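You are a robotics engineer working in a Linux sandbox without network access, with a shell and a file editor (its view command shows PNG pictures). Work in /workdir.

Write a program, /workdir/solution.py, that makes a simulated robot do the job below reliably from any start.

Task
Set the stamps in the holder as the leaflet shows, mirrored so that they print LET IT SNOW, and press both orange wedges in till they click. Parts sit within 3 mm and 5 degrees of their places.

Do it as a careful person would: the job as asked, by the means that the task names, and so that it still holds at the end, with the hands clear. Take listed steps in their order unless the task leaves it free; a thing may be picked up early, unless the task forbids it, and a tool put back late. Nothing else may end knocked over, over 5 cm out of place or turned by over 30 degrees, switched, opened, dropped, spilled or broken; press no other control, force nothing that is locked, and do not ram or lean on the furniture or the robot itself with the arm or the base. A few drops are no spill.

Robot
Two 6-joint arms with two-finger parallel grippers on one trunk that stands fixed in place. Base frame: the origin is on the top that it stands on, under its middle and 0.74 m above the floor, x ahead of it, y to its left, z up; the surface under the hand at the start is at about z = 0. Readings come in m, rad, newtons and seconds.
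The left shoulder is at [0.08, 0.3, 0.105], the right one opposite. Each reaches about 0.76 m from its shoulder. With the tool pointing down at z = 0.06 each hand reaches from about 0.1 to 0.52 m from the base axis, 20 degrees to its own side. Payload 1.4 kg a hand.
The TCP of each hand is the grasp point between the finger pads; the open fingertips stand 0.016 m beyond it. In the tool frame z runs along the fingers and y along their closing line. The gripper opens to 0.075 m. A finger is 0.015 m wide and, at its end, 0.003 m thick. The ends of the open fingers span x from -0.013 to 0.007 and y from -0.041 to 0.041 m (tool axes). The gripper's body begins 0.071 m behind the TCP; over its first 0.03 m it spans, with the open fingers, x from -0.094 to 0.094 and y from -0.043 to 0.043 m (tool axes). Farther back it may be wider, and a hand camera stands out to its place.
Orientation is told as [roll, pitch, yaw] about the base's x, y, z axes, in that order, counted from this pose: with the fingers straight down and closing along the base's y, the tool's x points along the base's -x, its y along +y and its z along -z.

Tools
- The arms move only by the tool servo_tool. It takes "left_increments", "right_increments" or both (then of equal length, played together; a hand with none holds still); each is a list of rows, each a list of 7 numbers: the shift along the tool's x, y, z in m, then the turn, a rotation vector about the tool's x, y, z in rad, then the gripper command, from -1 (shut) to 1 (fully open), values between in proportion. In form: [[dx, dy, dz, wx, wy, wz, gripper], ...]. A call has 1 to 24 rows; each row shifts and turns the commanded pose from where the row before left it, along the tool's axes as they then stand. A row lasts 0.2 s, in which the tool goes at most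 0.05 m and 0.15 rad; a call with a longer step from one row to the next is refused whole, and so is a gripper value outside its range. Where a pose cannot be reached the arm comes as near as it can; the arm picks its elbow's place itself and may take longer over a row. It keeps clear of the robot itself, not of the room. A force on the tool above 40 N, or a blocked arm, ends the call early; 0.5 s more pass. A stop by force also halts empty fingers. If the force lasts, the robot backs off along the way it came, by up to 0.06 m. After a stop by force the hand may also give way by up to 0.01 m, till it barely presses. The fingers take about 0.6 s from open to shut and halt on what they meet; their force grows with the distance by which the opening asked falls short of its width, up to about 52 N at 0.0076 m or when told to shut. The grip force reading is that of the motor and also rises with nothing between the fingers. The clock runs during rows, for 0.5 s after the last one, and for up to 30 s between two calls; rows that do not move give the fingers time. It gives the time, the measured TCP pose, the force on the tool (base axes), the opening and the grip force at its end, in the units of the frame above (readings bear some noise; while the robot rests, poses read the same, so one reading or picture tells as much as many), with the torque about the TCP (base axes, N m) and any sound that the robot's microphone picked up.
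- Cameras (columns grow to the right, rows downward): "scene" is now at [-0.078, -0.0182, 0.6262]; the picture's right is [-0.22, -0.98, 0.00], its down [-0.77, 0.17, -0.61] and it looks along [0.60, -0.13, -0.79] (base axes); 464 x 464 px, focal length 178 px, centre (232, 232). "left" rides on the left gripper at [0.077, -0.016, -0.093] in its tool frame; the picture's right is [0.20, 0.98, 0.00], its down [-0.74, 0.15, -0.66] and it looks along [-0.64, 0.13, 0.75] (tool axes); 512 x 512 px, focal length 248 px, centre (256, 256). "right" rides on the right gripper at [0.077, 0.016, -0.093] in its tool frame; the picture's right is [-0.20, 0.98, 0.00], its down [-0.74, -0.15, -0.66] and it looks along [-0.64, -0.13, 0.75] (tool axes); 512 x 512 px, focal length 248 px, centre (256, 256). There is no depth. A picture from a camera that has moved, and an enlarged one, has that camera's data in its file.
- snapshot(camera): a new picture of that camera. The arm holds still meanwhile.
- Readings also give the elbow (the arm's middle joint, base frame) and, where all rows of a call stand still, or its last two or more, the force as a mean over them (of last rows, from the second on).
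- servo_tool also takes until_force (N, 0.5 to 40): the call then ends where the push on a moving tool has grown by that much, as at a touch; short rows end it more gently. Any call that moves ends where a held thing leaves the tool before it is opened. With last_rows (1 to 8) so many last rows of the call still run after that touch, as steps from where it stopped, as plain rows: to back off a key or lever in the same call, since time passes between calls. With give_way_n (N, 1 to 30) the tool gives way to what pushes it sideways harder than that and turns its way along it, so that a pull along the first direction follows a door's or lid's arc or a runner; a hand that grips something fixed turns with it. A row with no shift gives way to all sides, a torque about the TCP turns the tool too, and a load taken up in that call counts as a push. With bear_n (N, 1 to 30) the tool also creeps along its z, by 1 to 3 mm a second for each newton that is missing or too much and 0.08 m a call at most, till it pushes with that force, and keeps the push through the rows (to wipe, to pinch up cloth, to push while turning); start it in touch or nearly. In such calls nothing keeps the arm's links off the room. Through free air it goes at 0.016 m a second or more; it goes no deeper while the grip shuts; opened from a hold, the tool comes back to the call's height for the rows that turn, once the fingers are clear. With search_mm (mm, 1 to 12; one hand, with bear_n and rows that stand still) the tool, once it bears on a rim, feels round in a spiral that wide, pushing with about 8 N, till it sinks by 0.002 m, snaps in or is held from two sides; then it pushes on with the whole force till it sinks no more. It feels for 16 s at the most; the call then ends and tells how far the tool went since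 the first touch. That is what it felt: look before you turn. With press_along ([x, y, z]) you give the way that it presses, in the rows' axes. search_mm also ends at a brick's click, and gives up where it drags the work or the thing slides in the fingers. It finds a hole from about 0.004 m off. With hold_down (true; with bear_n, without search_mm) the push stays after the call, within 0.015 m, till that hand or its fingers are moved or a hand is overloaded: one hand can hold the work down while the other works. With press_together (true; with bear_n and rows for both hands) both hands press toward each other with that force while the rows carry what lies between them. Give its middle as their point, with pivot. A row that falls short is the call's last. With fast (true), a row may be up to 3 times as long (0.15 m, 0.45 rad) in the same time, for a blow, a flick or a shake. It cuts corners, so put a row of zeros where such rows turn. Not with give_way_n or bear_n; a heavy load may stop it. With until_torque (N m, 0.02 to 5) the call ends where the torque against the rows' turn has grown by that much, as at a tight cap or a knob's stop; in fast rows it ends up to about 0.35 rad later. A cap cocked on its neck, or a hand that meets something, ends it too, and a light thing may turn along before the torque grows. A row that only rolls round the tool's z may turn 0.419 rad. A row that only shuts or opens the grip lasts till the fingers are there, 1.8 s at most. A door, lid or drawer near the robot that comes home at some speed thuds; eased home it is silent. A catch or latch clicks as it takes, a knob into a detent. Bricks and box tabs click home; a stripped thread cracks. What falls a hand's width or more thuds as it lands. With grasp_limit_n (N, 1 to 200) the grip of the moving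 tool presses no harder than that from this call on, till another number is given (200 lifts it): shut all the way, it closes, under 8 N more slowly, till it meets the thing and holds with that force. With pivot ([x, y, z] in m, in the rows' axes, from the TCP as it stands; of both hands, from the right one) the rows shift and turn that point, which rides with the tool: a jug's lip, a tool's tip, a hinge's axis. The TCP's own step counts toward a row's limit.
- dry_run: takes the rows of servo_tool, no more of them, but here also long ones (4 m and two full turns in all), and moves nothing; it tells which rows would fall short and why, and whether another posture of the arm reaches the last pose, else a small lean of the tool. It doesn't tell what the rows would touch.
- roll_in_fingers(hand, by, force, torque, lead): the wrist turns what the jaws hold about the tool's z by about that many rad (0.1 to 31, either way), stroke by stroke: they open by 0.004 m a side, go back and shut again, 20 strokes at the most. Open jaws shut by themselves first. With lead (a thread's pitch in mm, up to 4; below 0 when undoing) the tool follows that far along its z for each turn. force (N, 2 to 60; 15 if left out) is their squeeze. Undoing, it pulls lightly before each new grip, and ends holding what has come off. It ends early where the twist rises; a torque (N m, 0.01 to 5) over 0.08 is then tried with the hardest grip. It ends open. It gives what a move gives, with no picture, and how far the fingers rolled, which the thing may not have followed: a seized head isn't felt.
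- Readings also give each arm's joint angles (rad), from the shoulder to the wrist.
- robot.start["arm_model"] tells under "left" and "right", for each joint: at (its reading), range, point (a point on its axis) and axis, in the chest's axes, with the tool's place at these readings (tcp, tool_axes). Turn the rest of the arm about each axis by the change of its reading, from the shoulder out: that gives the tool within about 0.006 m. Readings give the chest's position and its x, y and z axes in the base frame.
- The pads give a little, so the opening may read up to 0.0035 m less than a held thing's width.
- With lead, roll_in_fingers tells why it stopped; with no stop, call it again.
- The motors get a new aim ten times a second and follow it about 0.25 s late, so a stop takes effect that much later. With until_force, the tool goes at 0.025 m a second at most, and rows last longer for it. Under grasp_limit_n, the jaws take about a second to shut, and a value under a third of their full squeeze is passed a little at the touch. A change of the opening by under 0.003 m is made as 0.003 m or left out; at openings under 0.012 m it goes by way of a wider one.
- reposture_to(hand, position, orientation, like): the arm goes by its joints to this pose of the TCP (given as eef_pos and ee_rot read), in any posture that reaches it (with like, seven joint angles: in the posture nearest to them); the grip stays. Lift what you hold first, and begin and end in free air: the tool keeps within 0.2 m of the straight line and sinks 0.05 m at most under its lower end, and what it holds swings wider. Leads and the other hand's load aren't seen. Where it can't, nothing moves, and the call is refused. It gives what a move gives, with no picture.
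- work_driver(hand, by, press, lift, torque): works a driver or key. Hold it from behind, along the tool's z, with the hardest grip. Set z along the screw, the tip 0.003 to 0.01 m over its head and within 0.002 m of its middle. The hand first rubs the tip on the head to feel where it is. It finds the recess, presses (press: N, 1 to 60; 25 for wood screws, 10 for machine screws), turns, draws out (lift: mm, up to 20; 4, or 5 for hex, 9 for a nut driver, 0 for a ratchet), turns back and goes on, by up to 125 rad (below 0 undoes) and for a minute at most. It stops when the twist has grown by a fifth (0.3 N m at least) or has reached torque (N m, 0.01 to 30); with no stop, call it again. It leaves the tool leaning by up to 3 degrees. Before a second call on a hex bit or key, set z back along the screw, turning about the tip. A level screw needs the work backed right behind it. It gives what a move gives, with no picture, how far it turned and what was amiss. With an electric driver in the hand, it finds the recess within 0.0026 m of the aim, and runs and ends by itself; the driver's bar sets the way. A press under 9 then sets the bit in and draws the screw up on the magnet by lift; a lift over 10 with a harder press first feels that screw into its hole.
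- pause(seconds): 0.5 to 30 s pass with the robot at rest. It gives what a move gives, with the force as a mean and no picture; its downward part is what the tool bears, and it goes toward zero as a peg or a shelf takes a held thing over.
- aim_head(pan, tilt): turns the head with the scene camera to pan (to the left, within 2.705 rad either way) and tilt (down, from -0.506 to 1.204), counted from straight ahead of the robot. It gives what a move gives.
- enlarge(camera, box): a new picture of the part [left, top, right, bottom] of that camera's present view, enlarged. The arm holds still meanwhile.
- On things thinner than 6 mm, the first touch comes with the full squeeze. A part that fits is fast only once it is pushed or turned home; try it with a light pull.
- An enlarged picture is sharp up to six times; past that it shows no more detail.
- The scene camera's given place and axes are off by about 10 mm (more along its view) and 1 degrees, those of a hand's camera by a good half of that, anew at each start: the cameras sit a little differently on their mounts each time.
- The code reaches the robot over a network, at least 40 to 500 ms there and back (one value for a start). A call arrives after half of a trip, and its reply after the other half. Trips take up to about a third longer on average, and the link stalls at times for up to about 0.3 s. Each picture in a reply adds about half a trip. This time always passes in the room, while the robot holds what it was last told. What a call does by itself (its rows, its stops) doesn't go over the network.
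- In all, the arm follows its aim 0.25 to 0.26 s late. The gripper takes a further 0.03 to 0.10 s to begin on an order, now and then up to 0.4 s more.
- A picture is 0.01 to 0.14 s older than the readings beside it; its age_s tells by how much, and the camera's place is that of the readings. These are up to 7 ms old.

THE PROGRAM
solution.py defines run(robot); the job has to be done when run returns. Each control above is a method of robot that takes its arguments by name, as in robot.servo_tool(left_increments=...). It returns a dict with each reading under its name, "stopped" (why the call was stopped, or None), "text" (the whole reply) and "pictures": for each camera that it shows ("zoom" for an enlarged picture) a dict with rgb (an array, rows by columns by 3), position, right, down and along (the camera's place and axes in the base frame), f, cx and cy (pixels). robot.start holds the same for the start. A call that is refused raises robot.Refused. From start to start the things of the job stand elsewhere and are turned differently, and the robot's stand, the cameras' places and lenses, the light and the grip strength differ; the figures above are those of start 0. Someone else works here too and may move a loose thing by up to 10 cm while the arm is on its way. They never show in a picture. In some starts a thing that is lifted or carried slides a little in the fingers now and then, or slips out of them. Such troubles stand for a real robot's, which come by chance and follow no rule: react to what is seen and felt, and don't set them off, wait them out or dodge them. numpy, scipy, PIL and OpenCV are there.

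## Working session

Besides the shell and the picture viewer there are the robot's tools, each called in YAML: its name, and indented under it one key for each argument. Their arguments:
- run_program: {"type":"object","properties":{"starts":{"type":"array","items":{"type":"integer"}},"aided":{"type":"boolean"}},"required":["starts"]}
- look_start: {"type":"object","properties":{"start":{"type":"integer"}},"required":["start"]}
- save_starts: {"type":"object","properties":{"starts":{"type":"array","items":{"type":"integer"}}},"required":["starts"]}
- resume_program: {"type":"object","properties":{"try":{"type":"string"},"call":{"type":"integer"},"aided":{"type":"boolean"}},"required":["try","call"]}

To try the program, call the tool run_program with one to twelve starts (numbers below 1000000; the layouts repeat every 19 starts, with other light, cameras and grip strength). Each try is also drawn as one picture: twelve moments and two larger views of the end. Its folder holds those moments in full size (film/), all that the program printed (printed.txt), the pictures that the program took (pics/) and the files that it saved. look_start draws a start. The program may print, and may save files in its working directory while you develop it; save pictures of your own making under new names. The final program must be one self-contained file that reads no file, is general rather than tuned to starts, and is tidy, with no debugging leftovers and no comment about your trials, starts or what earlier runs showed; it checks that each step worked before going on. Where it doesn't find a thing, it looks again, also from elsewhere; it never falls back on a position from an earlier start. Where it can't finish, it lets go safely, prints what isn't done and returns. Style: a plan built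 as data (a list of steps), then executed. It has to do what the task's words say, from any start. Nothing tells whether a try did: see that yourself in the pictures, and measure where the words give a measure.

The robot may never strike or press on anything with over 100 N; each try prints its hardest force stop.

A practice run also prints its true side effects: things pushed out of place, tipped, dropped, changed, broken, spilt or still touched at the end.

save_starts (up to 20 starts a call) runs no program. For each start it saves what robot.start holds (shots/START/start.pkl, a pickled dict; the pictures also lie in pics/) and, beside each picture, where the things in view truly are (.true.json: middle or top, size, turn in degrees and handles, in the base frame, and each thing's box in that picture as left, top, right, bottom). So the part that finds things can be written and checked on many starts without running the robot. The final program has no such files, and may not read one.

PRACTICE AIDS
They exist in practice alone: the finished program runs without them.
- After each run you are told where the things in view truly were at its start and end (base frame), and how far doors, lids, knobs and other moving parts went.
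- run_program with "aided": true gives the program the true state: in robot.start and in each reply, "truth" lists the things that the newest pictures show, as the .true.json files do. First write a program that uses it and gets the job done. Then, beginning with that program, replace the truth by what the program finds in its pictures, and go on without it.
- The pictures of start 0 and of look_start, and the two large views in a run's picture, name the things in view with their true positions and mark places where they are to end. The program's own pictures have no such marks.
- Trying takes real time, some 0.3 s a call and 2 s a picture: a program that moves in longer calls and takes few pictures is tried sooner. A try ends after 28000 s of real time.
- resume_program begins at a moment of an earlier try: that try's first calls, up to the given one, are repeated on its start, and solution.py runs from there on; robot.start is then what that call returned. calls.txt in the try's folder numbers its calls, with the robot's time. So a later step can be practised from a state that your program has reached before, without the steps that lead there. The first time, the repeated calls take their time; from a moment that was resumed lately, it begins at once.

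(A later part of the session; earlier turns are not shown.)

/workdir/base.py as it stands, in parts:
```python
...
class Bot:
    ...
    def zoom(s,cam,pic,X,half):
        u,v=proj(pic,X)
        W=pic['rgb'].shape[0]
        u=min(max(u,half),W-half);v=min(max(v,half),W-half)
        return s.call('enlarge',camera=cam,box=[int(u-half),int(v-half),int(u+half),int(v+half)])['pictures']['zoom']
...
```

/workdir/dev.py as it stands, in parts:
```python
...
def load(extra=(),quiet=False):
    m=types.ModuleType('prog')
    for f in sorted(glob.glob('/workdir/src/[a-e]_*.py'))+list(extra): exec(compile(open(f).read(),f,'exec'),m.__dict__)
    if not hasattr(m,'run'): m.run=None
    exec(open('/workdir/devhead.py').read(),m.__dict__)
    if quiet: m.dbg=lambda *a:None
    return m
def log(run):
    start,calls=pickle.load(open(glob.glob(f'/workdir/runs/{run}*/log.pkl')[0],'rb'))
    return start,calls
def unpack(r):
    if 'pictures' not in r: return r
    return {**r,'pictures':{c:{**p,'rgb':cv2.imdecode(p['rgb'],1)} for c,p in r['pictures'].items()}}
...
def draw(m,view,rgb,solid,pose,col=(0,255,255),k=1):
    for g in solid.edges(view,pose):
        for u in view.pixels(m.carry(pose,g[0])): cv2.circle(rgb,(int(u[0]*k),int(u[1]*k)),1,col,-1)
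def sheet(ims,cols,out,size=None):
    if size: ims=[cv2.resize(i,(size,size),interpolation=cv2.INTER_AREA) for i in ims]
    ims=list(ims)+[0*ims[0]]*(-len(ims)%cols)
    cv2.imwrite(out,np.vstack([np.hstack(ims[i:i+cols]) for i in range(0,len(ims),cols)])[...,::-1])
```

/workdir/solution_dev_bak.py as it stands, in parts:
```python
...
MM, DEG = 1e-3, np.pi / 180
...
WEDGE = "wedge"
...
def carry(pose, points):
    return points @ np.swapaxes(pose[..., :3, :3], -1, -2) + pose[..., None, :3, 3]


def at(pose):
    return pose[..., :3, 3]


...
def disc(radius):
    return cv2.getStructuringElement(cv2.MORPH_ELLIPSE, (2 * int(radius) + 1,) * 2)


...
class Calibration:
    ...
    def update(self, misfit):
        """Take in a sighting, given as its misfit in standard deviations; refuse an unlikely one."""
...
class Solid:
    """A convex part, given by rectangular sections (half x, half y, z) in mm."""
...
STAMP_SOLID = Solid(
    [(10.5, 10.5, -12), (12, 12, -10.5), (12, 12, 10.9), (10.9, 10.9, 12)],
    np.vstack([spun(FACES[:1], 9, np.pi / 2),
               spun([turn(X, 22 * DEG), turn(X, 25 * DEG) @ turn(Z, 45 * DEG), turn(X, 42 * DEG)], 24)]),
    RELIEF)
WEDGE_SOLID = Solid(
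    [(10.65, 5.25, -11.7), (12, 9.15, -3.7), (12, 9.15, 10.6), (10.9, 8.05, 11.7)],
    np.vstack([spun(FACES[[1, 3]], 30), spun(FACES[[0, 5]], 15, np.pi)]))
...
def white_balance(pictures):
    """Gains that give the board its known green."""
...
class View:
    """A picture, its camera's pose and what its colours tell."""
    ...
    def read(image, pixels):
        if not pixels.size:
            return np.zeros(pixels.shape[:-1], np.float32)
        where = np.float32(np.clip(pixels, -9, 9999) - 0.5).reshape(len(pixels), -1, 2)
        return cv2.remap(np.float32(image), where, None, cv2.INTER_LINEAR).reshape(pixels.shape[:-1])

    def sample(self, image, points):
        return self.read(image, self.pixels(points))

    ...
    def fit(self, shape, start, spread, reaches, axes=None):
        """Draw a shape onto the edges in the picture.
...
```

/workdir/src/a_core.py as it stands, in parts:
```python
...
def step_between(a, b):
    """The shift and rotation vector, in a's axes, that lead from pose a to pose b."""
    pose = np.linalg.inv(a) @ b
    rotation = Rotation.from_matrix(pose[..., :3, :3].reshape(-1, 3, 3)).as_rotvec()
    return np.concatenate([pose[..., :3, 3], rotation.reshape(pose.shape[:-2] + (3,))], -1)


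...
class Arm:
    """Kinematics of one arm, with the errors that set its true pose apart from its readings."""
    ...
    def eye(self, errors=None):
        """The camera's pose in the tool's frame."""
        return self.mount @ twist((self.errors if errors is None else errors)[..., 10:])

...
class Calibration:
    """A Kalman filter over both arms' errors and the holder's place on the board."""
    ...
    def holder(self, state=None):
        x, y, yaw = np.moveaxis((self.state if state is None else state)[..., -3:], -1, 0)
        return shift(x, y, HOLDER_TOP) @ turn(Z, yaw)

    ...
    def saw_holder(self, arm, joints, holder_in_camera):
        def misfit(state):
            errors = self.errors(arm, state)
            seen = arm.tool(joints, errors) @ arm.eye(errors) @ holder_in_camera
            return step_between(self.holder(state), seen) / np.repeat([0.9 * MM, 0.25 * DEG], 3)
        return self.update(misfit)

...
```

```bash
cd /workdir; sed -n 655,760p runs/012_start8/notes.txt | grep -v "  off" | cut -c1-170; sed -n 530,600p runs/012_start8/notes.txt | grep "PICK\|PUT\|MISHAP\| is \|moved\|landed"; cat t2.py
```

```text
[356] ===== set O in row 2
[356] PICK O right 0.271 [146.57 106.04  41.17] tilt -0.000
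[357]   play right 12 t 570.900 [147.94 103.62  78.51] F [-1.3, -5.0, -0.9] w 0.034  
[358]  part? stamp 1.123 [148.35 105.8   25.81]
[358]   moved [-1.64 -1.16  0.64 -0.   -0.   -0.46]
[358]   is O [0.97 0.97 0.92] up [ 0. -0.  1.] yaw 32.598
[358]  part? stamp 0.446 [214.32  86.09  21.59]
[358] MISHAP the part needs another grip
[359]   play right 4 t 572.900 [146.62 101.76 103.42] F [-0.6, -4.3, -1.5] w 0.034  
[359] PICK O left 1.180 [150.88 107.42  41.81] tilt -0.000
[360]   play right 24 t 579.400 [ 193.45 -613.29  223.52] F [0.4, -0.6, 0.7] w 0.034  
[361]   play right 11 t 582.200 [-109.5  -550.46  248.31] F [0.3, 0.0, -0.9] w 0.034  
[362]   play left 24 t 587.700 [305.86 308.96 149.16] F [3.4, -0.7, 2.1] w 0.034  
[363]   play left 17 t 591.800 [152.29 106.74  82.09] F [-0.8, 2.0, -0.9] w 0.034  
[364]  part? stamp 1.120 [146.56 102.84  21.27]
[364]   moved [-3.11 -1.53 -4.54 -0.   -0.   -0.  ]
[364]   is O [0.96 0.96 0.9 ] up [-0.  0.  1.] yaw -147.404
[364] MISHAP the part needs another grip
[364] PICK O left 1.178 [144.03 101.22  37.27] tilt -0.000
[365]   play left 24 t 598.800 [140.42 104.77  77.25] F [2.3, -1.0, -0.1] w 0.034  
[366]   play left 4 t 600.300 [144.75 102.12  77.07] F [0.4, -1.6, 0.9] w 0.034  
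[367]  part? stamp 1.165 [146.12 102.86  21.37]
[367]   moved [-0.36  0.25  0.1   0.   -0.    0.06]
[367]   is O [0.96 0.96 0.9 ] up [ 0. -0.  1.] yaw 32.656
[367] MISHAP the part needs another grip
[368]   play left 4 t 602.200 [144.6  101.45 105.34] F [0.8, 0.1, -1.4] w 0.034  
[368] PICK O left 1.178 [144.5  105.38  37.37] tilt -0.000
[369]   play left 16 t 607.200 [144.64 106.07  77.77] F [0.2, -0.1, 0.3] w 0.034  
[370]   gone O
[370] MISHAP the part is not where it was
[371]   play left 4 t 609.000 [145.81 105.82 106.74] F [0.5, 0.9, -1.9] w 0.034  
[372] leads 0
[373] leads 0
[374]   play left 24 t 615.100 [-11.31 583.45 226.55] F [1.2, -0.9, -1.5] w 0.034  
[375]   play left 6 t 617.000 [-120.98  539.94  238.92] F [0.2, -0.4, -0.3] w 0.034  
[376] leads 0
[377] leads 1
[378]   play left 24 t 623.100 [223.09 147.63  83.64] F [-1.0, 1.2, -0.2] w 0.034  
[379]   play left 1 t 624.000 [222.91 147.33  83.64] F [-1.5, 1.0, -0.6] w 0.034  
[380]  part? stamp 1.168 [216.25 139.7   19.56]
[380]   moved new
[380]   is O [0.97 0.97 0.9 ] up [0. 0. 1.] yaw -149.200
[380] PICK O left 1.198 [214.01 143.46  35.24] tilt -5.000
[381]   play left 18 t 629.700 [215.1  144.66  75.42] F [-1.3, 1.7, -0.6] w 0.034  
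[382]  part? stamp 1.178 [215.2  139.24  20.42]
[382]   moved [-1.14  0.15  0.86  0.    0.    0.08]
[382]   is O [0.98 0.98 0.91] up [-0.  0.  1.] yaw 30.879
[382]  part? stamp 0.421 [207.15  92.23  25.71]
[382] MISHAP the part needs another grip
[383]   play left 4 t 631.700 [216.08 144.67 104.1 ] F [0.4, -0.4, -1.9] w 0.034  
[383] PICK O right 1.225 [218.14 134.32  35.66] tilt -10.000
[384]   play left 24 t 638.300 [-21.36 581.77 220.94] F [-0.6, -1.0, -2.7] w 0.034  
[385]   play left 6 t 640.100 [-119.67  539.67  239.14] F [1.1, -1.3, -0.8] w 0.034  
[386]   play right 24 t 645.700 [ 468.18 -202.09  140.95] F [-4.3, -1.0, -2.5] w 0.034  
[387]   play right 14 t 649.200 [215.87 130.51  73.7 ] F [-0.2, -4.2, -0.3] w 0.034  
[388]  part? stamp 1.110 [220.62 140.26  24.18]
[388]   moved [ 5.18 -1.9   3.77 -0.   -0.    0.62]
[388]   is O [0.97 0.97 0.89] up [0. 0. 1.] yaw -148.497
[388] MISHAP the part needs another grip
[389]   play right 4 t 651.100 [213.8  129.62 101.64] F [-2.2, -6.4, -2.0] w 0.034  
[389] PICK O left 1.200 [223.18 141.83  40.18] tilt -0.000
[390]   play right 24 t 657.600 [ 238.23 -612.57  217.27] F [0.1, 0.6, -0.7] w 0.034  
[391]   play right 14 t 661.100 [-108.36 -551.29  247.  ] F [-2.1, -1.8, 1.6] w 0.034  
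[392]   play left 24 t 666.600 [298.43 382.97 158.14] F [0.6, -0.1, 0.6] w 0.034  
[393]   play left 18 t 670.800 [223.74 141.89  80.51] F [1.1, -1.6, 1.5] w 0.034  
[394]  part? stamp 1.176 [216.96 139.49  20.65]
[394]   moved [-3.53  1.25 -3.53  0.    0.   -0.87]
[394]   is O [0.97 0.97 0.91] up [ 0. -0.  1.] yaw -149.363
[394]  part? stamp 0.806 [211.34  85.05  20.12]
[395]   play left 3 t 672.700 [219.43 140.61  61.46] F [1.3, -0.5, 1.1] w 0.034  
[396]   play left 8 t 674.900 [221.58 141.97  35.1 ] F [-0.4, -0.5, 1.2] w 0.034  
[397]   play left 1 t 676.400 [221.59 141.76  34.39] F [-0.9, 0.9, -0.3] w 0.023  
[398]   play left 5 t 678.000 [222.57 141.85  73.03] F [-0.7, 0.7, -2.1] w 0.023  
[399]   grasp 0.905 [-5.97 -0.44 15.56] [-5.12 -0.   13.75] [-0.05 -0.51  0.01]
[399] PUT 1.189 [0.23 0.02 0.01] -0.000
[400]   play left 10 t 681.100 [235.68  22.17  75.51] F [-2.4, 3.0, -1.1] w 0.023  
[401]   grasp 0.911 [-5.55 -0.49 14.97] [-5.97 -0.44 15.56] [-0.04 -0.12  0.01]
[402]   play left 9 t 684.000 [232.5   23.15  45.76] F [0.1, -0.5, 1.6] w 0.023  
[403]   play left 11 t 686.700 [232.25  22.37  34.46] F [-1.5, 0.8, 0.2] w 0.023 stopped in row 11 (left hand): the force on the tool changed by as much as was asked; the
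[403]   landed [ 0.82  1.75  0.62  0.04 -0.16  0.16]
[404]   play left 1 t 687.800 [232.34  22.47  34.56] F [0.7, -0.1, -0.3] w 0.034  
[405]   play left 4 t 689.200 [233.33  22.53  64.03] F [-0.4, -0.1, -1.6] w 0.034  
[405] PICK O right 0.036 [231.72  13.78  35.51] tilt -0.000
[406]   play left 24 t 695.900 [ 64.94 614.96 204.46] F [-1.3, -3.4, -2.7] w 0.034  
[407]   play left 9 t 698.300 [-118.34  543.05  239.72] F [-0.3, 1.6, 2.0] w 0.034  
[408]   play right 24 t 703.800 [ 366.06 -123.7   110.06] F [0.4, 0.7, 0.8] w 0.034  
[409]   play right 8 t 706.100 [228.22  16.87  74.89] F [-0.2, 0.2, 0.7] w 0.034  
[410]  part? stamp 1.169 [235.31  18.07  22.87]
[410]   moved [ 1.3  -3.58  3.36 -0.    0.    0.34]
[410]   is O [0.97 0.97 0.91] up [0. 0. 1.] yaw -89.838
[411]   play right 2 t 707.700 [233.05  17.49  64.3 ] F [-2.1, -3.8, -0.8] w 0.034  
[412]   play right 8 t 710.000 [234.78  15.77  39.94] F [-0.6, 0.0, 1.7] w 0.034  
[413]   play right 1 t 711.000 [235.11  15.48  39.06] F [-0.8, -0.6, 2.2] w 0.023  
[414]   play right 5 t 712.700 [236.08  16.46  76.33] F [0.2, 0.3, -2.3] w 0.023  
[282] PICK S left 1.210 [319.97 127.65  39.67] tilt -0.000
[287]   moved [ 3.27  0.25 -4.8   0.   -0.   -0.33]
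[287]   is S [0.98 0.92 0.78] up [ 0. -0.  1.] yaw 30.253
[292] PUT 1.210 [0.3  0.05 0.01] -0.000
[296]   landed [ 0.14 -0.15  2.75 -0.09  0.3   0.17]
[298] PICK S right 0.036 [297.14  52.51  33.31] tilt -0.000
[303]   moved [-1.69  2.88  4.53 -0.    0.   -0.65]
[303]   is S [0.97 0.91 0.77] up [-0.  0.  1.] yaw -210.901
[308] PUT 1.172 [0.3  0.02 0.01] -0.000
[312]   landed [ 1.05 -1.17 -1.5   0.29  0.33 -0.01]
[314] PICK S right 0.036 [301.24  11.87  37.58] tilt -0.000
[316]   moved [ 1.12 -2.3   1.14  0.    0.    0.8 ]
[316]   is S [0.97 0.92 0.77] up [0. 0. 1.] yaw -89.166
from dev import *
import time,json
m=load();globals().update({k:v for k,v in m.__dict__.items() if k[0]!='_'})
m.dbg=lambda *a:None
def truth(s):
    th={}
    for f in glob.glob(f'shots/{s}/pics/*.true.json'):
        for t in json.load(open(f))['things']: th[(t['name'],tuple(t['centre']))]=t
    return list(th.values())
rng=np.random.default_rng(int(sys.argv[2]) if len(sys.argv)>2 else 0)
ims=[]
for s in eval(sys.argv[1]):
    st=pickle.load(open(f'shots/{s}/start.pkl','rb'));arms=[Arm(h,st) for h in('right','left')]
    p=st['pictures']['scene'];v=View(p,reported_camera(p),white_balance([p]));tb=Table(arms)
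    H=v.find_holder();th=truth(s)
    hy=[t for t in th if 'shirt' in t['name']][0]['centre']
    tb.holder=shift(hy[0]+.022,hy[1]-.499,HOLDER_TOP)
    print(s,'holder',None if H is None else step_between(tb.holder,H)*1e3)
    tb.lay_out(v)
    c=at(tb.holder)[:2]+[.04,0];found=tb.board.copy()
    for t in th:
        if 'size' in t and max(t['size'])<.03:
            w='wedge' in t['name'];R=turn(Z,(t['yaw']+90)*DEG)
            if t['tilt']==90: R=R@FACES[1 if w else rng.integers(1,5)]
            elif t['tilt']: R=turn(Y,-t['tilt']*DEG)@R
            P=Part(WEDGE_SOLID if w else STAMP_SOLID,shift(np.array(t['centre'])-[0,0,.001*(t['tilt']<90)])@R)
            P.name=WEDGE if w else '*' if 'snow' in t['name'] else t['name'][7].upper();tb.parts.append(P)
    ims.append(cv2.cvtColor(np.uint8(np.clip(tb.terrain().heights[560:160:-1,900:100:-1],0,.15)**.5*650),cv2.COLOR_GRAY2RGB)[::2,::2])
    out=[];t0=time.time()
    for r,row in enumerate(ROWS):
        for i,name in enumerate([*row,WEDGE]):
            c=[P for P in tb.loose() if P.name==name]
            if not c: out.append(name+'?');continue
            P=min(c,key=lambda P:norm(at(P.pose)-at(tb.holder)))
            seat=shift(SLOT_X[r],-SLOT_HALF[1]+.012+.024*i-(.003 if i==6 else 0),-SLOT_DEPTH+.012);txt=name[0]+':'
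            for k in range(6):
                R=Route(tb,P,seat);cost,arm,tool=R.first_grip()
                if not np.isfinite(cost): txt+='FAIL%s'%at(P.pose).round(3);break
                g=np.linalg.inv(P.pose)@tool;tl=lambda T:round(np.arcsin(T[Z,X])/DEG)
                txt+='%s%+d'%(arm.side[0],tl(tool)) if tl(tool) else arm.side[0]
                if k==0:c0=cost
                goal=R.goal(arm,g)
                if goal is not None: txt+='>%s(%.1f)'%(tl(goal@g) or '',c0);break
                _,spot,ap=R.stopover(arm,g);pose=level(ap@np.linalg.inv(g));P.put(moved_to(pose,spot+[0,0,P.solid.rest_height(pose)]));txt+='>%s,'%(tl(ap) or '')
            P.put(tb.holder@seat);P.seat=seat;out.append(txt)
    print('   ',*out,'%.0fs'%(time.time()-t0),flush=True)
sheet(ims,4,'pics/a.png')
```

```bash
cd /workdir; ls pics; ls runs; ls runs/001*/pics runs/002*/pics | head -60
```

```text
a.png
b.png
calls.png
col.png
hand.png
m1.png
m2.png
002_start1
003_start11
004_start0
005_start0
005_start11
006_start0
007_start8
008_start8
009_start8
010_start8
011_start8
012_start3
012_start8
013_start3
014_start3
015_start3
016_start3
017_start3
runs/002_start1/pics:
000_left.json
000_left.png
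000_right.json
000_right.png
000_scene.json
000_scene.pngls: cannot access 'runs/001*/pics': No such file or directory
```

```bash
cd /workdir; cat > solution.py <<'E'
import numpy as np
def run(robot):
    robot.aim_head(pan=-0.1, tilt=0.6)
    p = robot.snapshot(camera="scene")["pictures"]["scene"]
    R = np.array([p["right"], p["down"], p["along"]])
    l = R @ (np.array([0.634, -0.08, 0.133]) - p["position"])
    u, v = 232 + p["f"] * l[:2] / l[2]
    robot.enlarge(camera="scene", box=[int(u - 45), int(v - 45), int(u + 45), int(v + 45)])
E
python3 - <<'E'
import json,glob,cv2,numpy as np
ims=[]
for s in range(19):
    f=glob.glob(f'/workdir/shots/{s}/pics/*scene.true.json')[0]
    t=[t for t in json.load(open(f))['things'] if 'leaflet' in t['name']]
    im=cv2.imread(f.replace('.true.json','.png'))
    if not t: print(s,'none'); continue
    l,tp,r,b=[int(v) for v in t[0]['box']]
    ims.append(cv2.resize(im[max(tp,0):b,max(l,0):r],(300,240),interpolation=cv2.INTER_CUBIC))
ims+=[0*ims[0]]*(-len(ims)%5)
cv2.imwrite('/workdir/pics/a.png',np.vstack([np.hstack(ims[i:i+5]) for i in range(0,len(ims),5)]))
E
```

```text
0 none
1 none
2 none
3 none
4 none
5 none
6 none
7 none
8 none
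9 none
10 none
12 none
13 none
15 none
16 none
17 none
18 none
```

run_program:
  starts: [3]

```text
start 3: the program ran to its end; ended at 2 s after 3 calls; force stops 0; side effects: none; picture: runs/018_start3/film.png
truly, at the start (base frame, m): letter l stamp middle [0.328, 0.082, 0.021], turned -90.0 degrees; letter e stamp middle [0.248, -0.325, 0.021], turned 17.0 degrees; letter t stamp middle [0.358, -0.401, 0.021], turned 106.0 degrees; snowflake peg stamp middle [0.193, 0.151, 0.021], turned 77.0 degrees; letter i stamp middle [0.216, -0.226, 0.021], turned 144.0 degrees; letter t stamp middle [0.415, 0.04, 0.021], turned 68.0 degrees; snowflake peg stamp middle [0.207, 0.228, 0.021], turned 137.0 degrees; letter s stamp middle [0.439, 0.154, 0.021], turned -99.0 degrees; letter n stamp middle [0.433, -0.361, 0.021], turned 177.0 degrees; letter o stamp middle [0.279, 0.098, 0.021], turned 136.0 degrees; letter w stamp middle [0.424, -0.26, 0.021], turned 68.0 degrees; snowflake peg stamp middle [0.201, -0.157, 0.021], turned 140.0 degrees; locking wedge middle [0.48, -0.121, 0.017], turned -104.0 degrees; locking wedge middle [0.486, 0.03, 0.017], turned -126.0 degrees; snowflake t-shirt middle [0.283, 0.429, 0.032], its own corners (two of the hem, then the upper outer ends) [[0.204, 0.425, 0.001], [0.276, 0.433, 0.001], [0.332, 0.331, 0.001], [0.228, 0.506, 0.001]], the middle of its top edge [0.367, 0.406, 0.005], 20% lying open; green project board middle [0.345, -0.07, 0.004], turned -90.0 degrees
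truly, at the end (base frame, m): letter l stamp middle [0.328, 0.082, 0.021], turned -90.0 degrees; letter e stamp middle [0.248, -0.325, 0.021], turned 17.0 degrees; letter t stamp middle [0.358, -0.401, 0.021], turned 106.0 degrees; snowflake peg stamp middle [0.193, 0.151, 0.021], turned 77.0 degrees; letter i stamp middle [0.216, -0.226, 0.021], turned 144.0 degrees; letter t stamp middle [0.415, 0.04, 0.021], turned 68.0 degrees; snowflake peg stamp middle [0.207, 0.228, 0.021], turned 137.0 degrees; letter s stamp middle [0.439, 0.154, 0.021], turned -99.0 degrees; letter n stamp middle [0.433, -0.361, 0.021], turned 177.0 degrees; letter o stamp middle [0.279, 0.098, 0.021], turned 136.0 degrees; letter w stamp middle [0.424, -0.26, 0.021], turned 68.0 degrees; snowflake peg stamp middle [0.201, -0.157, 0.021], turned 140.0 degrees; locking wedge middle [0.48, -0.121, 0.017], turned -104.0 degrees; locking wedge middle [0.486, 0.03, 0.017], turned -126.0 degrees; snowflake t-shirt middle [0.283, 0.429, 0.032], its own corners (two of the hem, then the upper outer ends) [[0.204, 0.425, 0.001], [0.276, 0.433, 0.001], [0.332, 0.331, 0.001], [0.228, 0.506, 0.001]], the middle of its top edge [0.367, 0.406, 0.005], 20% lying open; green project board middle [0.345, -0.07, 0.004], turned -90.0 degrees
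```

View /workdir/pics/a.png

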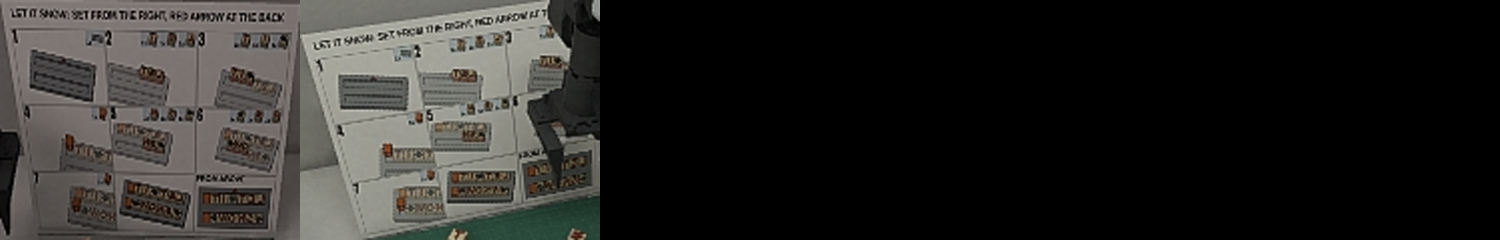

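```bash
cd /workdir; ls runs/018_start3/pics; python3 - <<'E'
import glob,cv2,numpy as np
f=glob.glob('/workdir/runs/018_start3/pics/*zoom.png')[0]
im=cv2.imread(f);print(im.shape)
cv2.imwrite('/workdir/pics/a.png',cv2.resize(np.clip(255*(im/im.max())**0.8,0,255).astype(np.uint8),None,fx=2.6,fy=2.6,interpolation=cv2.INTER_CUBIC))
E
```

```text
000_left.json
000_left.png
000_right.json
000_right.png
000_scene.json
000_scene.png
002_scene.json
002_scene.png
003_zoom.json
003_zoom.png
(464, 464, 3)
```

View /workdir/pics/a.png

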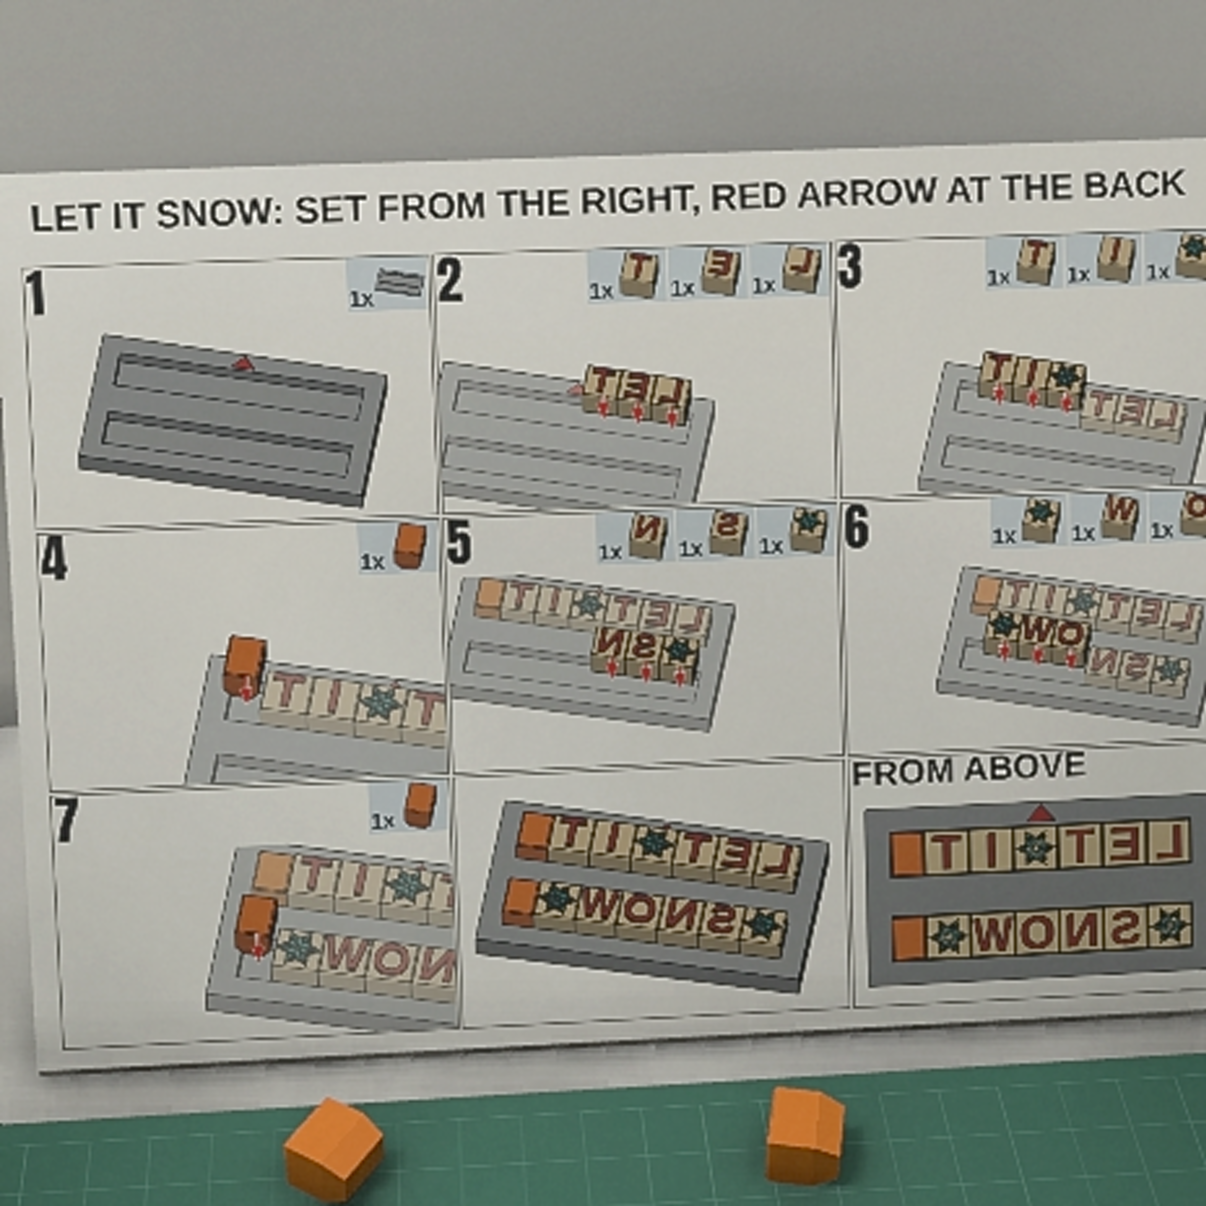

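```bash
cd /workdir; cp solution_dev_bak.py solution.py; cat > t12.py <<'E'
from dev import *
m=load();globals().update({k:v for k,v in m.__dict__.items() if k[0]!='_'})
old=Solid.edges
def new(self,view,pose):
    out=old(self,view,pose)
    p,a,o,im,e=out[0]
    k=np.maximum(view.sample(view.fing,carry(pose,p+0.8*MM*o)),view.sample(view.fing,carry(pose,p)))<0.5
    out[0]=(p[k],a[k],o[k],im,e)
    p,a,o,im,e=out[1]
    k=view.sample(view.fing,carry(pose,p))<0.5
    out[1]=(p[k],a[k],o[k],im,e)
    return out
res=[];ims=[]
for run in sys.argv[1:]:
    st,calls=log(run);kept=pickle.load(open(glob.glob(f'runs/{run}*/kept.pkl')[0],'rb'))
    notes=open(glob.glob(f'runs/{run}*/notes.txt')[0]).read()
    for n,kind,name,err,grasp,place,tool in [k for k in kept if k[1]=='grasp']:
        if n>520: break
        prev=[c for c in calls[:n-1]][-2:]
        first=len(list(prev[0][1].values())[0])==1
        if not first: continue
        pic=unpack(calls[n-1][2])['pictures']['zoom']
        side='left' if 'left_increments' in prev[0][1] else 'right'
        view=View(pic,place,white_balance([st['pictures'][side]]))
        view.fing=np.float32(cv2.dilate(cv2.morphologyEx(np.uint8(view.dark),cv2.MORPH_OPEN,disc(3)),disc(3)))
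        solid=WEDGE_SOLID if name==WEDGE else STAMP_SOLID
        exp=tool@np.linalg.inv(grasp);row=[]
        for f,sw in ((old,.3),(old,2),(new,.3),(new,2)):
            Solid.edges=f
            pose,sh=view.fit(solid,exp,[2.5*MM,sw*MM,2.5*MM,.3*DEG,4*DEG,.3*DEG],np.array([3,2,1.5,1,1])*MM,tool)
            row+=[*(at(np.linalg.inv(tool)@pose)-at(np.linalg.inv(grasp)))/MM,sh[0]+.5*sh[1]]
        res.append(row);print(run,n,name,side,np.array(row))
        rgb=np.clip(255*(pic['rgb']/255.)**0.7,0,255).astype(np.uint8).copy();draw(m,view,rgb,solid,pose);ims.append(rgb)
print(np.mean(res,0));print(np.std(res,0))
sheet(ims[::3][:9],3,'pics/hand.png',450)
E
python3 t12.py 012_start8 012_start3
```

```text
012_start8 72 L right [-1.54 -0.26  1.46  0.83 -1.89 -0.42  2.1   0.87 -1.45 -0.23  1.34  1.04 -1.47 -0.34  1.26  1.06]
012_start8 94 E right [-0.88 -0.28  1.1   0.94 -1.46 -0.5   1.9   1.01 -0.93 -0.31  1.17  1.04 -1.42 -0.54  1.85  1.19]
012_start8 114 T right [-0.69 -0.17  0.68  1.05 -1.63 -0.4   1.81  1.09 -1.31 -0.29  1.16  1.13 -1.68 -0.42  1.73  1.25]
012_start8 140 * right [-1.63 -0.42  1.98  1.02 -1.81 -0.58  2.23  1.05 -0.9  -0.24  0.59  1.03 -1.32 -0.45  1.22  1.17]
012_start8 161 I right [-1.49 -0.24  1.46  0.98 -2.04 -0.47  2.2   1.02 -1.3  -0.23  1.21  1.13 -1.75 -0.47  1.82  1.25]
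012_start8 165 I right [-0.58 -0.05  1.04  1.02 -0.6  -0.07  1.07  1.02 -0.43 -0.03  0.86  1.21 -0.45 -0.04  0.88  1.22]
012_start8 186 T right [-0.87 -0.21  1.48  1.06 -0.95 -0.27  1.58  1.06 -0.88 -0.19  1.44  1.24 -0.97 -0.26  1.57  1.25]
012_start8 208 wedge right [-0.73 -0.38  1.86  1.12 -0.85 -0.48  2.02  1.15 -0.62 -0.27  1.64  1.25 -0.8  -0.47  1.88  1.33]
012_start8 222 wedge right [-1.7  -0.18  2.35  1.08 -1.76 -0.37  2.41  1.11 -1.66 -0.09  2.28  1.14 -1.8  -0.31  2.52  1.17]
012_start8 236 wedge right [-0.78 -0.12  3.01  0.97 -1.01 -0.48  3.35  1.04  0.01 -0.1   1.64  0.95 -0.49 -0.39  2.45  1.11]
012_start8 268 * right [-1.46 -0.34  2.03  1.1  -1.62 -0.45  2.23  1.1  -1.13 -0.2   1.61  1.18 -1.54 -0.45  2.1   1.2 ]
012_start8 292 S left [-1.95 -0.19  1.37  0.9  -1.79  1.39  1.16  0.75 -1.79 -0.17  1.05  1.26 -1.39 -0.36  0.42  1.26]
012_start8 308 S right [-0.03 -0.29  0.72  1.01 -0.6  -0.49  1.33  1.02 -0.54 -0.32  1.11  1.13 -0.79 -0.5   1.53  1.22]
012_start8 321 S right [-0.57 -0.28  1.85  1.03 -0.64 -0.36  1.94  1.04 -0.61 -0.27  1.88  1.25 -0.72 -0.36  2.03  1.27]
012_start8 342 N right [-0.34 -0.27  2.15  1.01 -0.42 -0.37  2.25  1.02 -0.34 -0.23  2.08  1.25 -0.49 -0.35  2.31  1.23]
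012_start8 399 O left [-0.7  -0.19  1.59  0.85 -0.58  1.23  1.45  0.75 -0.64 -0.18  1.48  1.31 -0.51 -0.36  1.34  1.33]
012_start8 415 O right [ 0.35 -0.33  1.28  1.    0.01 -0.47  1.7   0.99  0.12 -0.33  1.51  1.23 -0.03 -0.45  1.72  1.25]
012_start8 437 W right [-0.52 -0.16  0.06  0.92 -1.15 -0.39  1.13  0.94 -0.42 -0.13 -0.12  0.96 -1.12 -0.41  1.07  1.07]
012_start8 457 * right [-2.77 -0.11  1.59  0.98 -2.82 -0.6   1.64  0.97 -2.01 -0.01  0.13  0.96 -1.92 -0.02 -0.02  0.97]
012_start8 477 wedge right [-0.36 -0.24  1.48  0.99 -0.74 -0.5   1.99  1.06 -0.47 -0.23  1.6   1.07 -0.79 -0.51  2.04  1.17]
012_start8 492 wedge left [ 0.6  -0.12 -0.73  0.69  1.31 -0.11 -1.59  0.67  0.12 -0.07 -0.2   1.05  0.24 -0.2  -0.37  1.09]
012_start8 509 wedge right [-0.41 -0.13  2.74  0.89 -0.86 -0.36  3.39  0.97 -0.04 -0.05  1.98  0.82 -0.25 -0.36  2.35  0.89]
012_start3 77 L right [-0.28 -0.22  0.06  0.96 -0.68 -0.46  0.54  1.03 -0.19 -0.01 -0.17  1.3  -0.72 -0.47  0.58  1.24]
012_start3 101 E right [-1.6  -0.15  0.82  0.89 -1.84 -0.32  1.11  0.91 -1.05 -0.08 -0.13  1.03 -1.39 -0.36  0.29  1.2 ]
012_start3 115 E right [ 0.45 -0.08  1.04  0.84  0.13 -0.26  1.41  0.87  0.41 -0.1   1.07  1.04 -0.18 -0.48  1.75  1.17]
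012_start3 138 T left [ 0.25 -0.28  1.26  0.95  0.79  1.08  0.58  0.82  0.02 -0.17  1.71  1.2   0.44 -0.55  1.08  1.3 ]
012_start3 154 T right [ 0.17 -0.21  0.62  0.84 -0.52 -0.6   1.41  0.93  0.12 -0.15  0.71  1.21 -0.59 -0.51  1.51  1.31]
012_start3 180 * right [ 0.7  -0.23  0.77  0.95 -0.24 -0.77  1.88  1.06  0.7  -0.16  0.64  0.98 -0.16 -0.72  1.74  1.19]
012_start3 202 I right [-0.37 -0.29  0.74  0.89 -1.25 -0.8   1.75  1.03 -0.28 -0.16  0.57  1.09 -1.21 -0.77  1.8   1.3 ]
012_start3 225 T right [ 0.3  -0.36  0.04  0.88 -0.31 -0.81  0.75  1.01  0.22 -0.25  0.16  1.13 -0.42 -0.71  0.9   1.29]
012_start3 249 wedge right [-1.77 -0.04  0.68  0.71 -2.16 -0.93  1.13  0.78 -1.88 -0.01  0.81  1.1  -1.82 -0.35  0.74  1.15]
012_start3 262 wedge right [-1.66 -0.06  0.36  0.94 -2.13 -1.41  0.87  1.08 -1.71 -0.02  0.42  1.4  -1.9  -0.45  0.64  1.46]
012_start3 278 wedge left [-1.26 -0.16  1.79  1.1  -1.1  -0.26  1.59  1.12 -1.18 -0.09  1.68  1.46 -1.16 -0.18  1.66  1.46]
[-0.73 -0.21  1.23  0.95 -1.01 -0.34  1.59  0.98 -0.67 -0.16  1.06  1.14 -0.93 -0.41  1.41  1.21]
[0.83 0.1  0.8  0.1  0.87 0.55 0.86 0.12 0.71 0.1  0.69 0.14 0.64 0.16 0.71 0.12]
```

View /workdir/pics/hand.png

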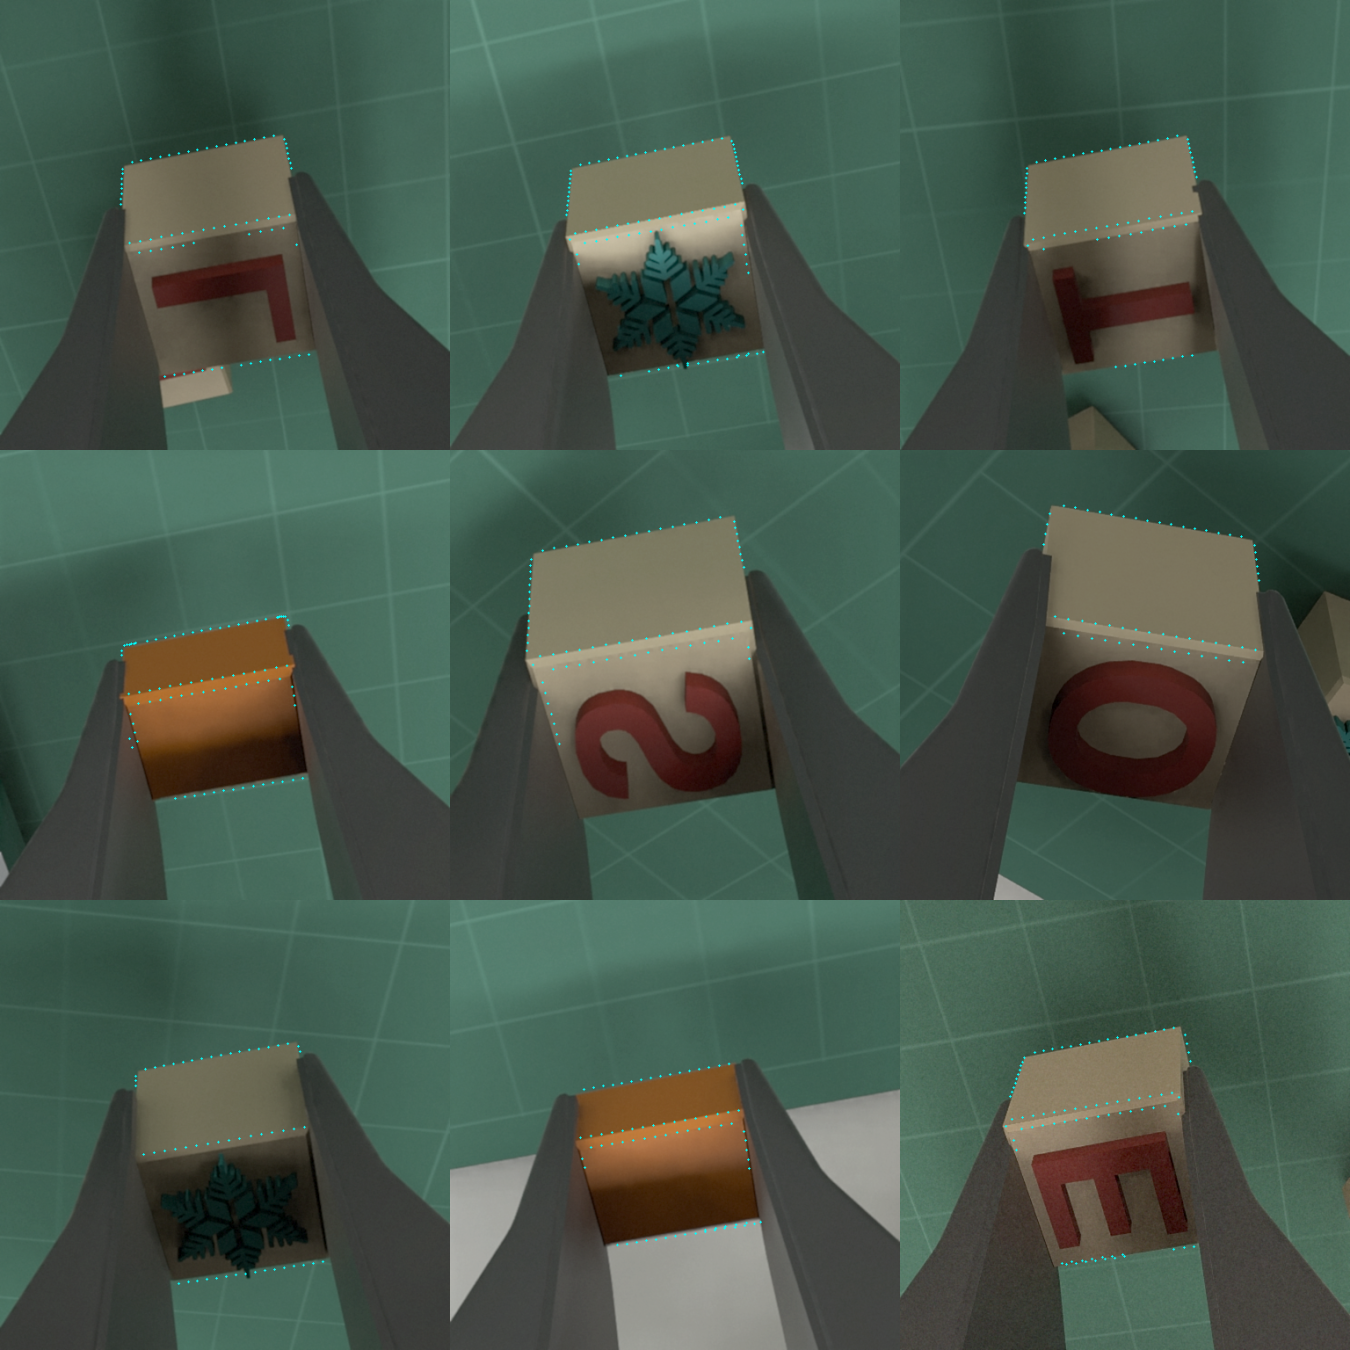

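```bash
cd /workdir; cat > t13.py <<'E'
from dev import *
m=load(quiet=True);globals().update({k:v for k,v in m.__dict__.items() if k[0]!='_'})
for run in sys.argv[1:]:
    st,calls=log(run);kept=pickle.load(open(glob.glob(f'runs/{run}*/kept.pkl')[0],'rb'))
    for k in (1,1.004,1.008,1.012):
        arms={s:Arm(s,st) for s in('right','left')}
        S=[x for x in kept if x[1]=='sight']
        a=arms[S[0][2]];cal=Calibration(list(arms.values()),a.tool(S[0][3])@a.eye()@S[0][4])
        chi=[]
        m.dbg=lambda *a:chi.append(a[1])
        def sc(H):
            H=H.copy();H[:3,3]*=k;return H
        for n,_,side,q,H in S: cal.saw_holder(arms[side],q,sc(H))
        out=[]
        for side,a in arms.items():
            e=[];g=[]
            for x in kept:
                if x[1]=='sense' and x[2]==side and x[0]<520:
                    _,_,_,err,q,H=x
                    Hc=np.linalg.inv(a.tool(q,err)@a.eye(err))@H
                    e.append(step_between(cal.holder(),a.tool(q)@a.eye()@sc(Hc))/np.repeat([MM,DEG],3));err0=err
            if e: out+=[side,np.mean(e,0),np.std(e,0)[:3],'eye',step_between(a.eye(err0),a.eye())[:3]*1e3]
        print(run,k,'chi %.1f'%sum(chi),*out)
E
python3 t13.py 012_start8 012_start3
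```

```text
012_start8 1 chi 67.2 right [ 0.62  0.37 -1.05  0.07  0.17 -0.  ] [0.46 1.05 0.37] eye [ 0.   -0.1   0.11]
012_start8 1.004 chi 69.1 right [ 0.56  0.36 -0.84  0.06  0.18 -0.01] [0.4  0.98 0.35] eye [-0.02 -0.   -0.62]
012_start8 1.008 chi 71.5 right [ 0.5   0.35 -0.64  0.06  0.19 -0.01] [0.36 0.94 0.35] eye [-0.03  0.09 -1.34]
012_start8 1.012 chi 74.3 right [ 0.45  0.35 -0.44  0.05  0.19 -0.01] [0.33 0.92 0.36] eye [-0.05  0.19 -2.07]
012_start3 1 chi 181.7 right [-0.71 -1.18 -1.96  0.45  0.19  0.23] [0.64 0.98 0.4 ] eye [-1.05 -1.37 -0.21] left [-0.65  0.7  -2.7  -0.09  0.01 -0.15] [0.75 0.54 0.6 ] eye [-0.    0.   -0.01]
012_start3 1.004 chi 180.2 right [-0.79 -1.32 -1.62  0.45  0.2   0.22] [0.63 0.92 0.38] eye [-1.03 -1.14 -1.19] left [-0.72  0.55 -2.32 -0.09  0.02 -0.15] [0.71 0.51 0.57] eye [ 0.    0.31 -1.07]
012_start3 1.008 chi 179.3 right [-0.88 -1.46 -1.28  0.44  0.21  0.22] [0.62 0.89 0.37] eye [-1.01 -0.9  -2.17] left [-0.8   0.41 -1.94 -0.09  0.02 -0.15] [0.67 0.48 0.55] eye [ 0.    0.62 -2.14]
012_start3 1.012 chi 179.0 right [-0.97 -1.59 -0.94  0.43  0.23  0.21] [0.61 0.89 0.36] eye [-0.99 -0.67 -3.15] left [-0.88  0.27 -1.56 -0.09  0.03 -0.14] [0.63 0.46 0.53] eye [ 0.01  0.93 -3.21]
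```

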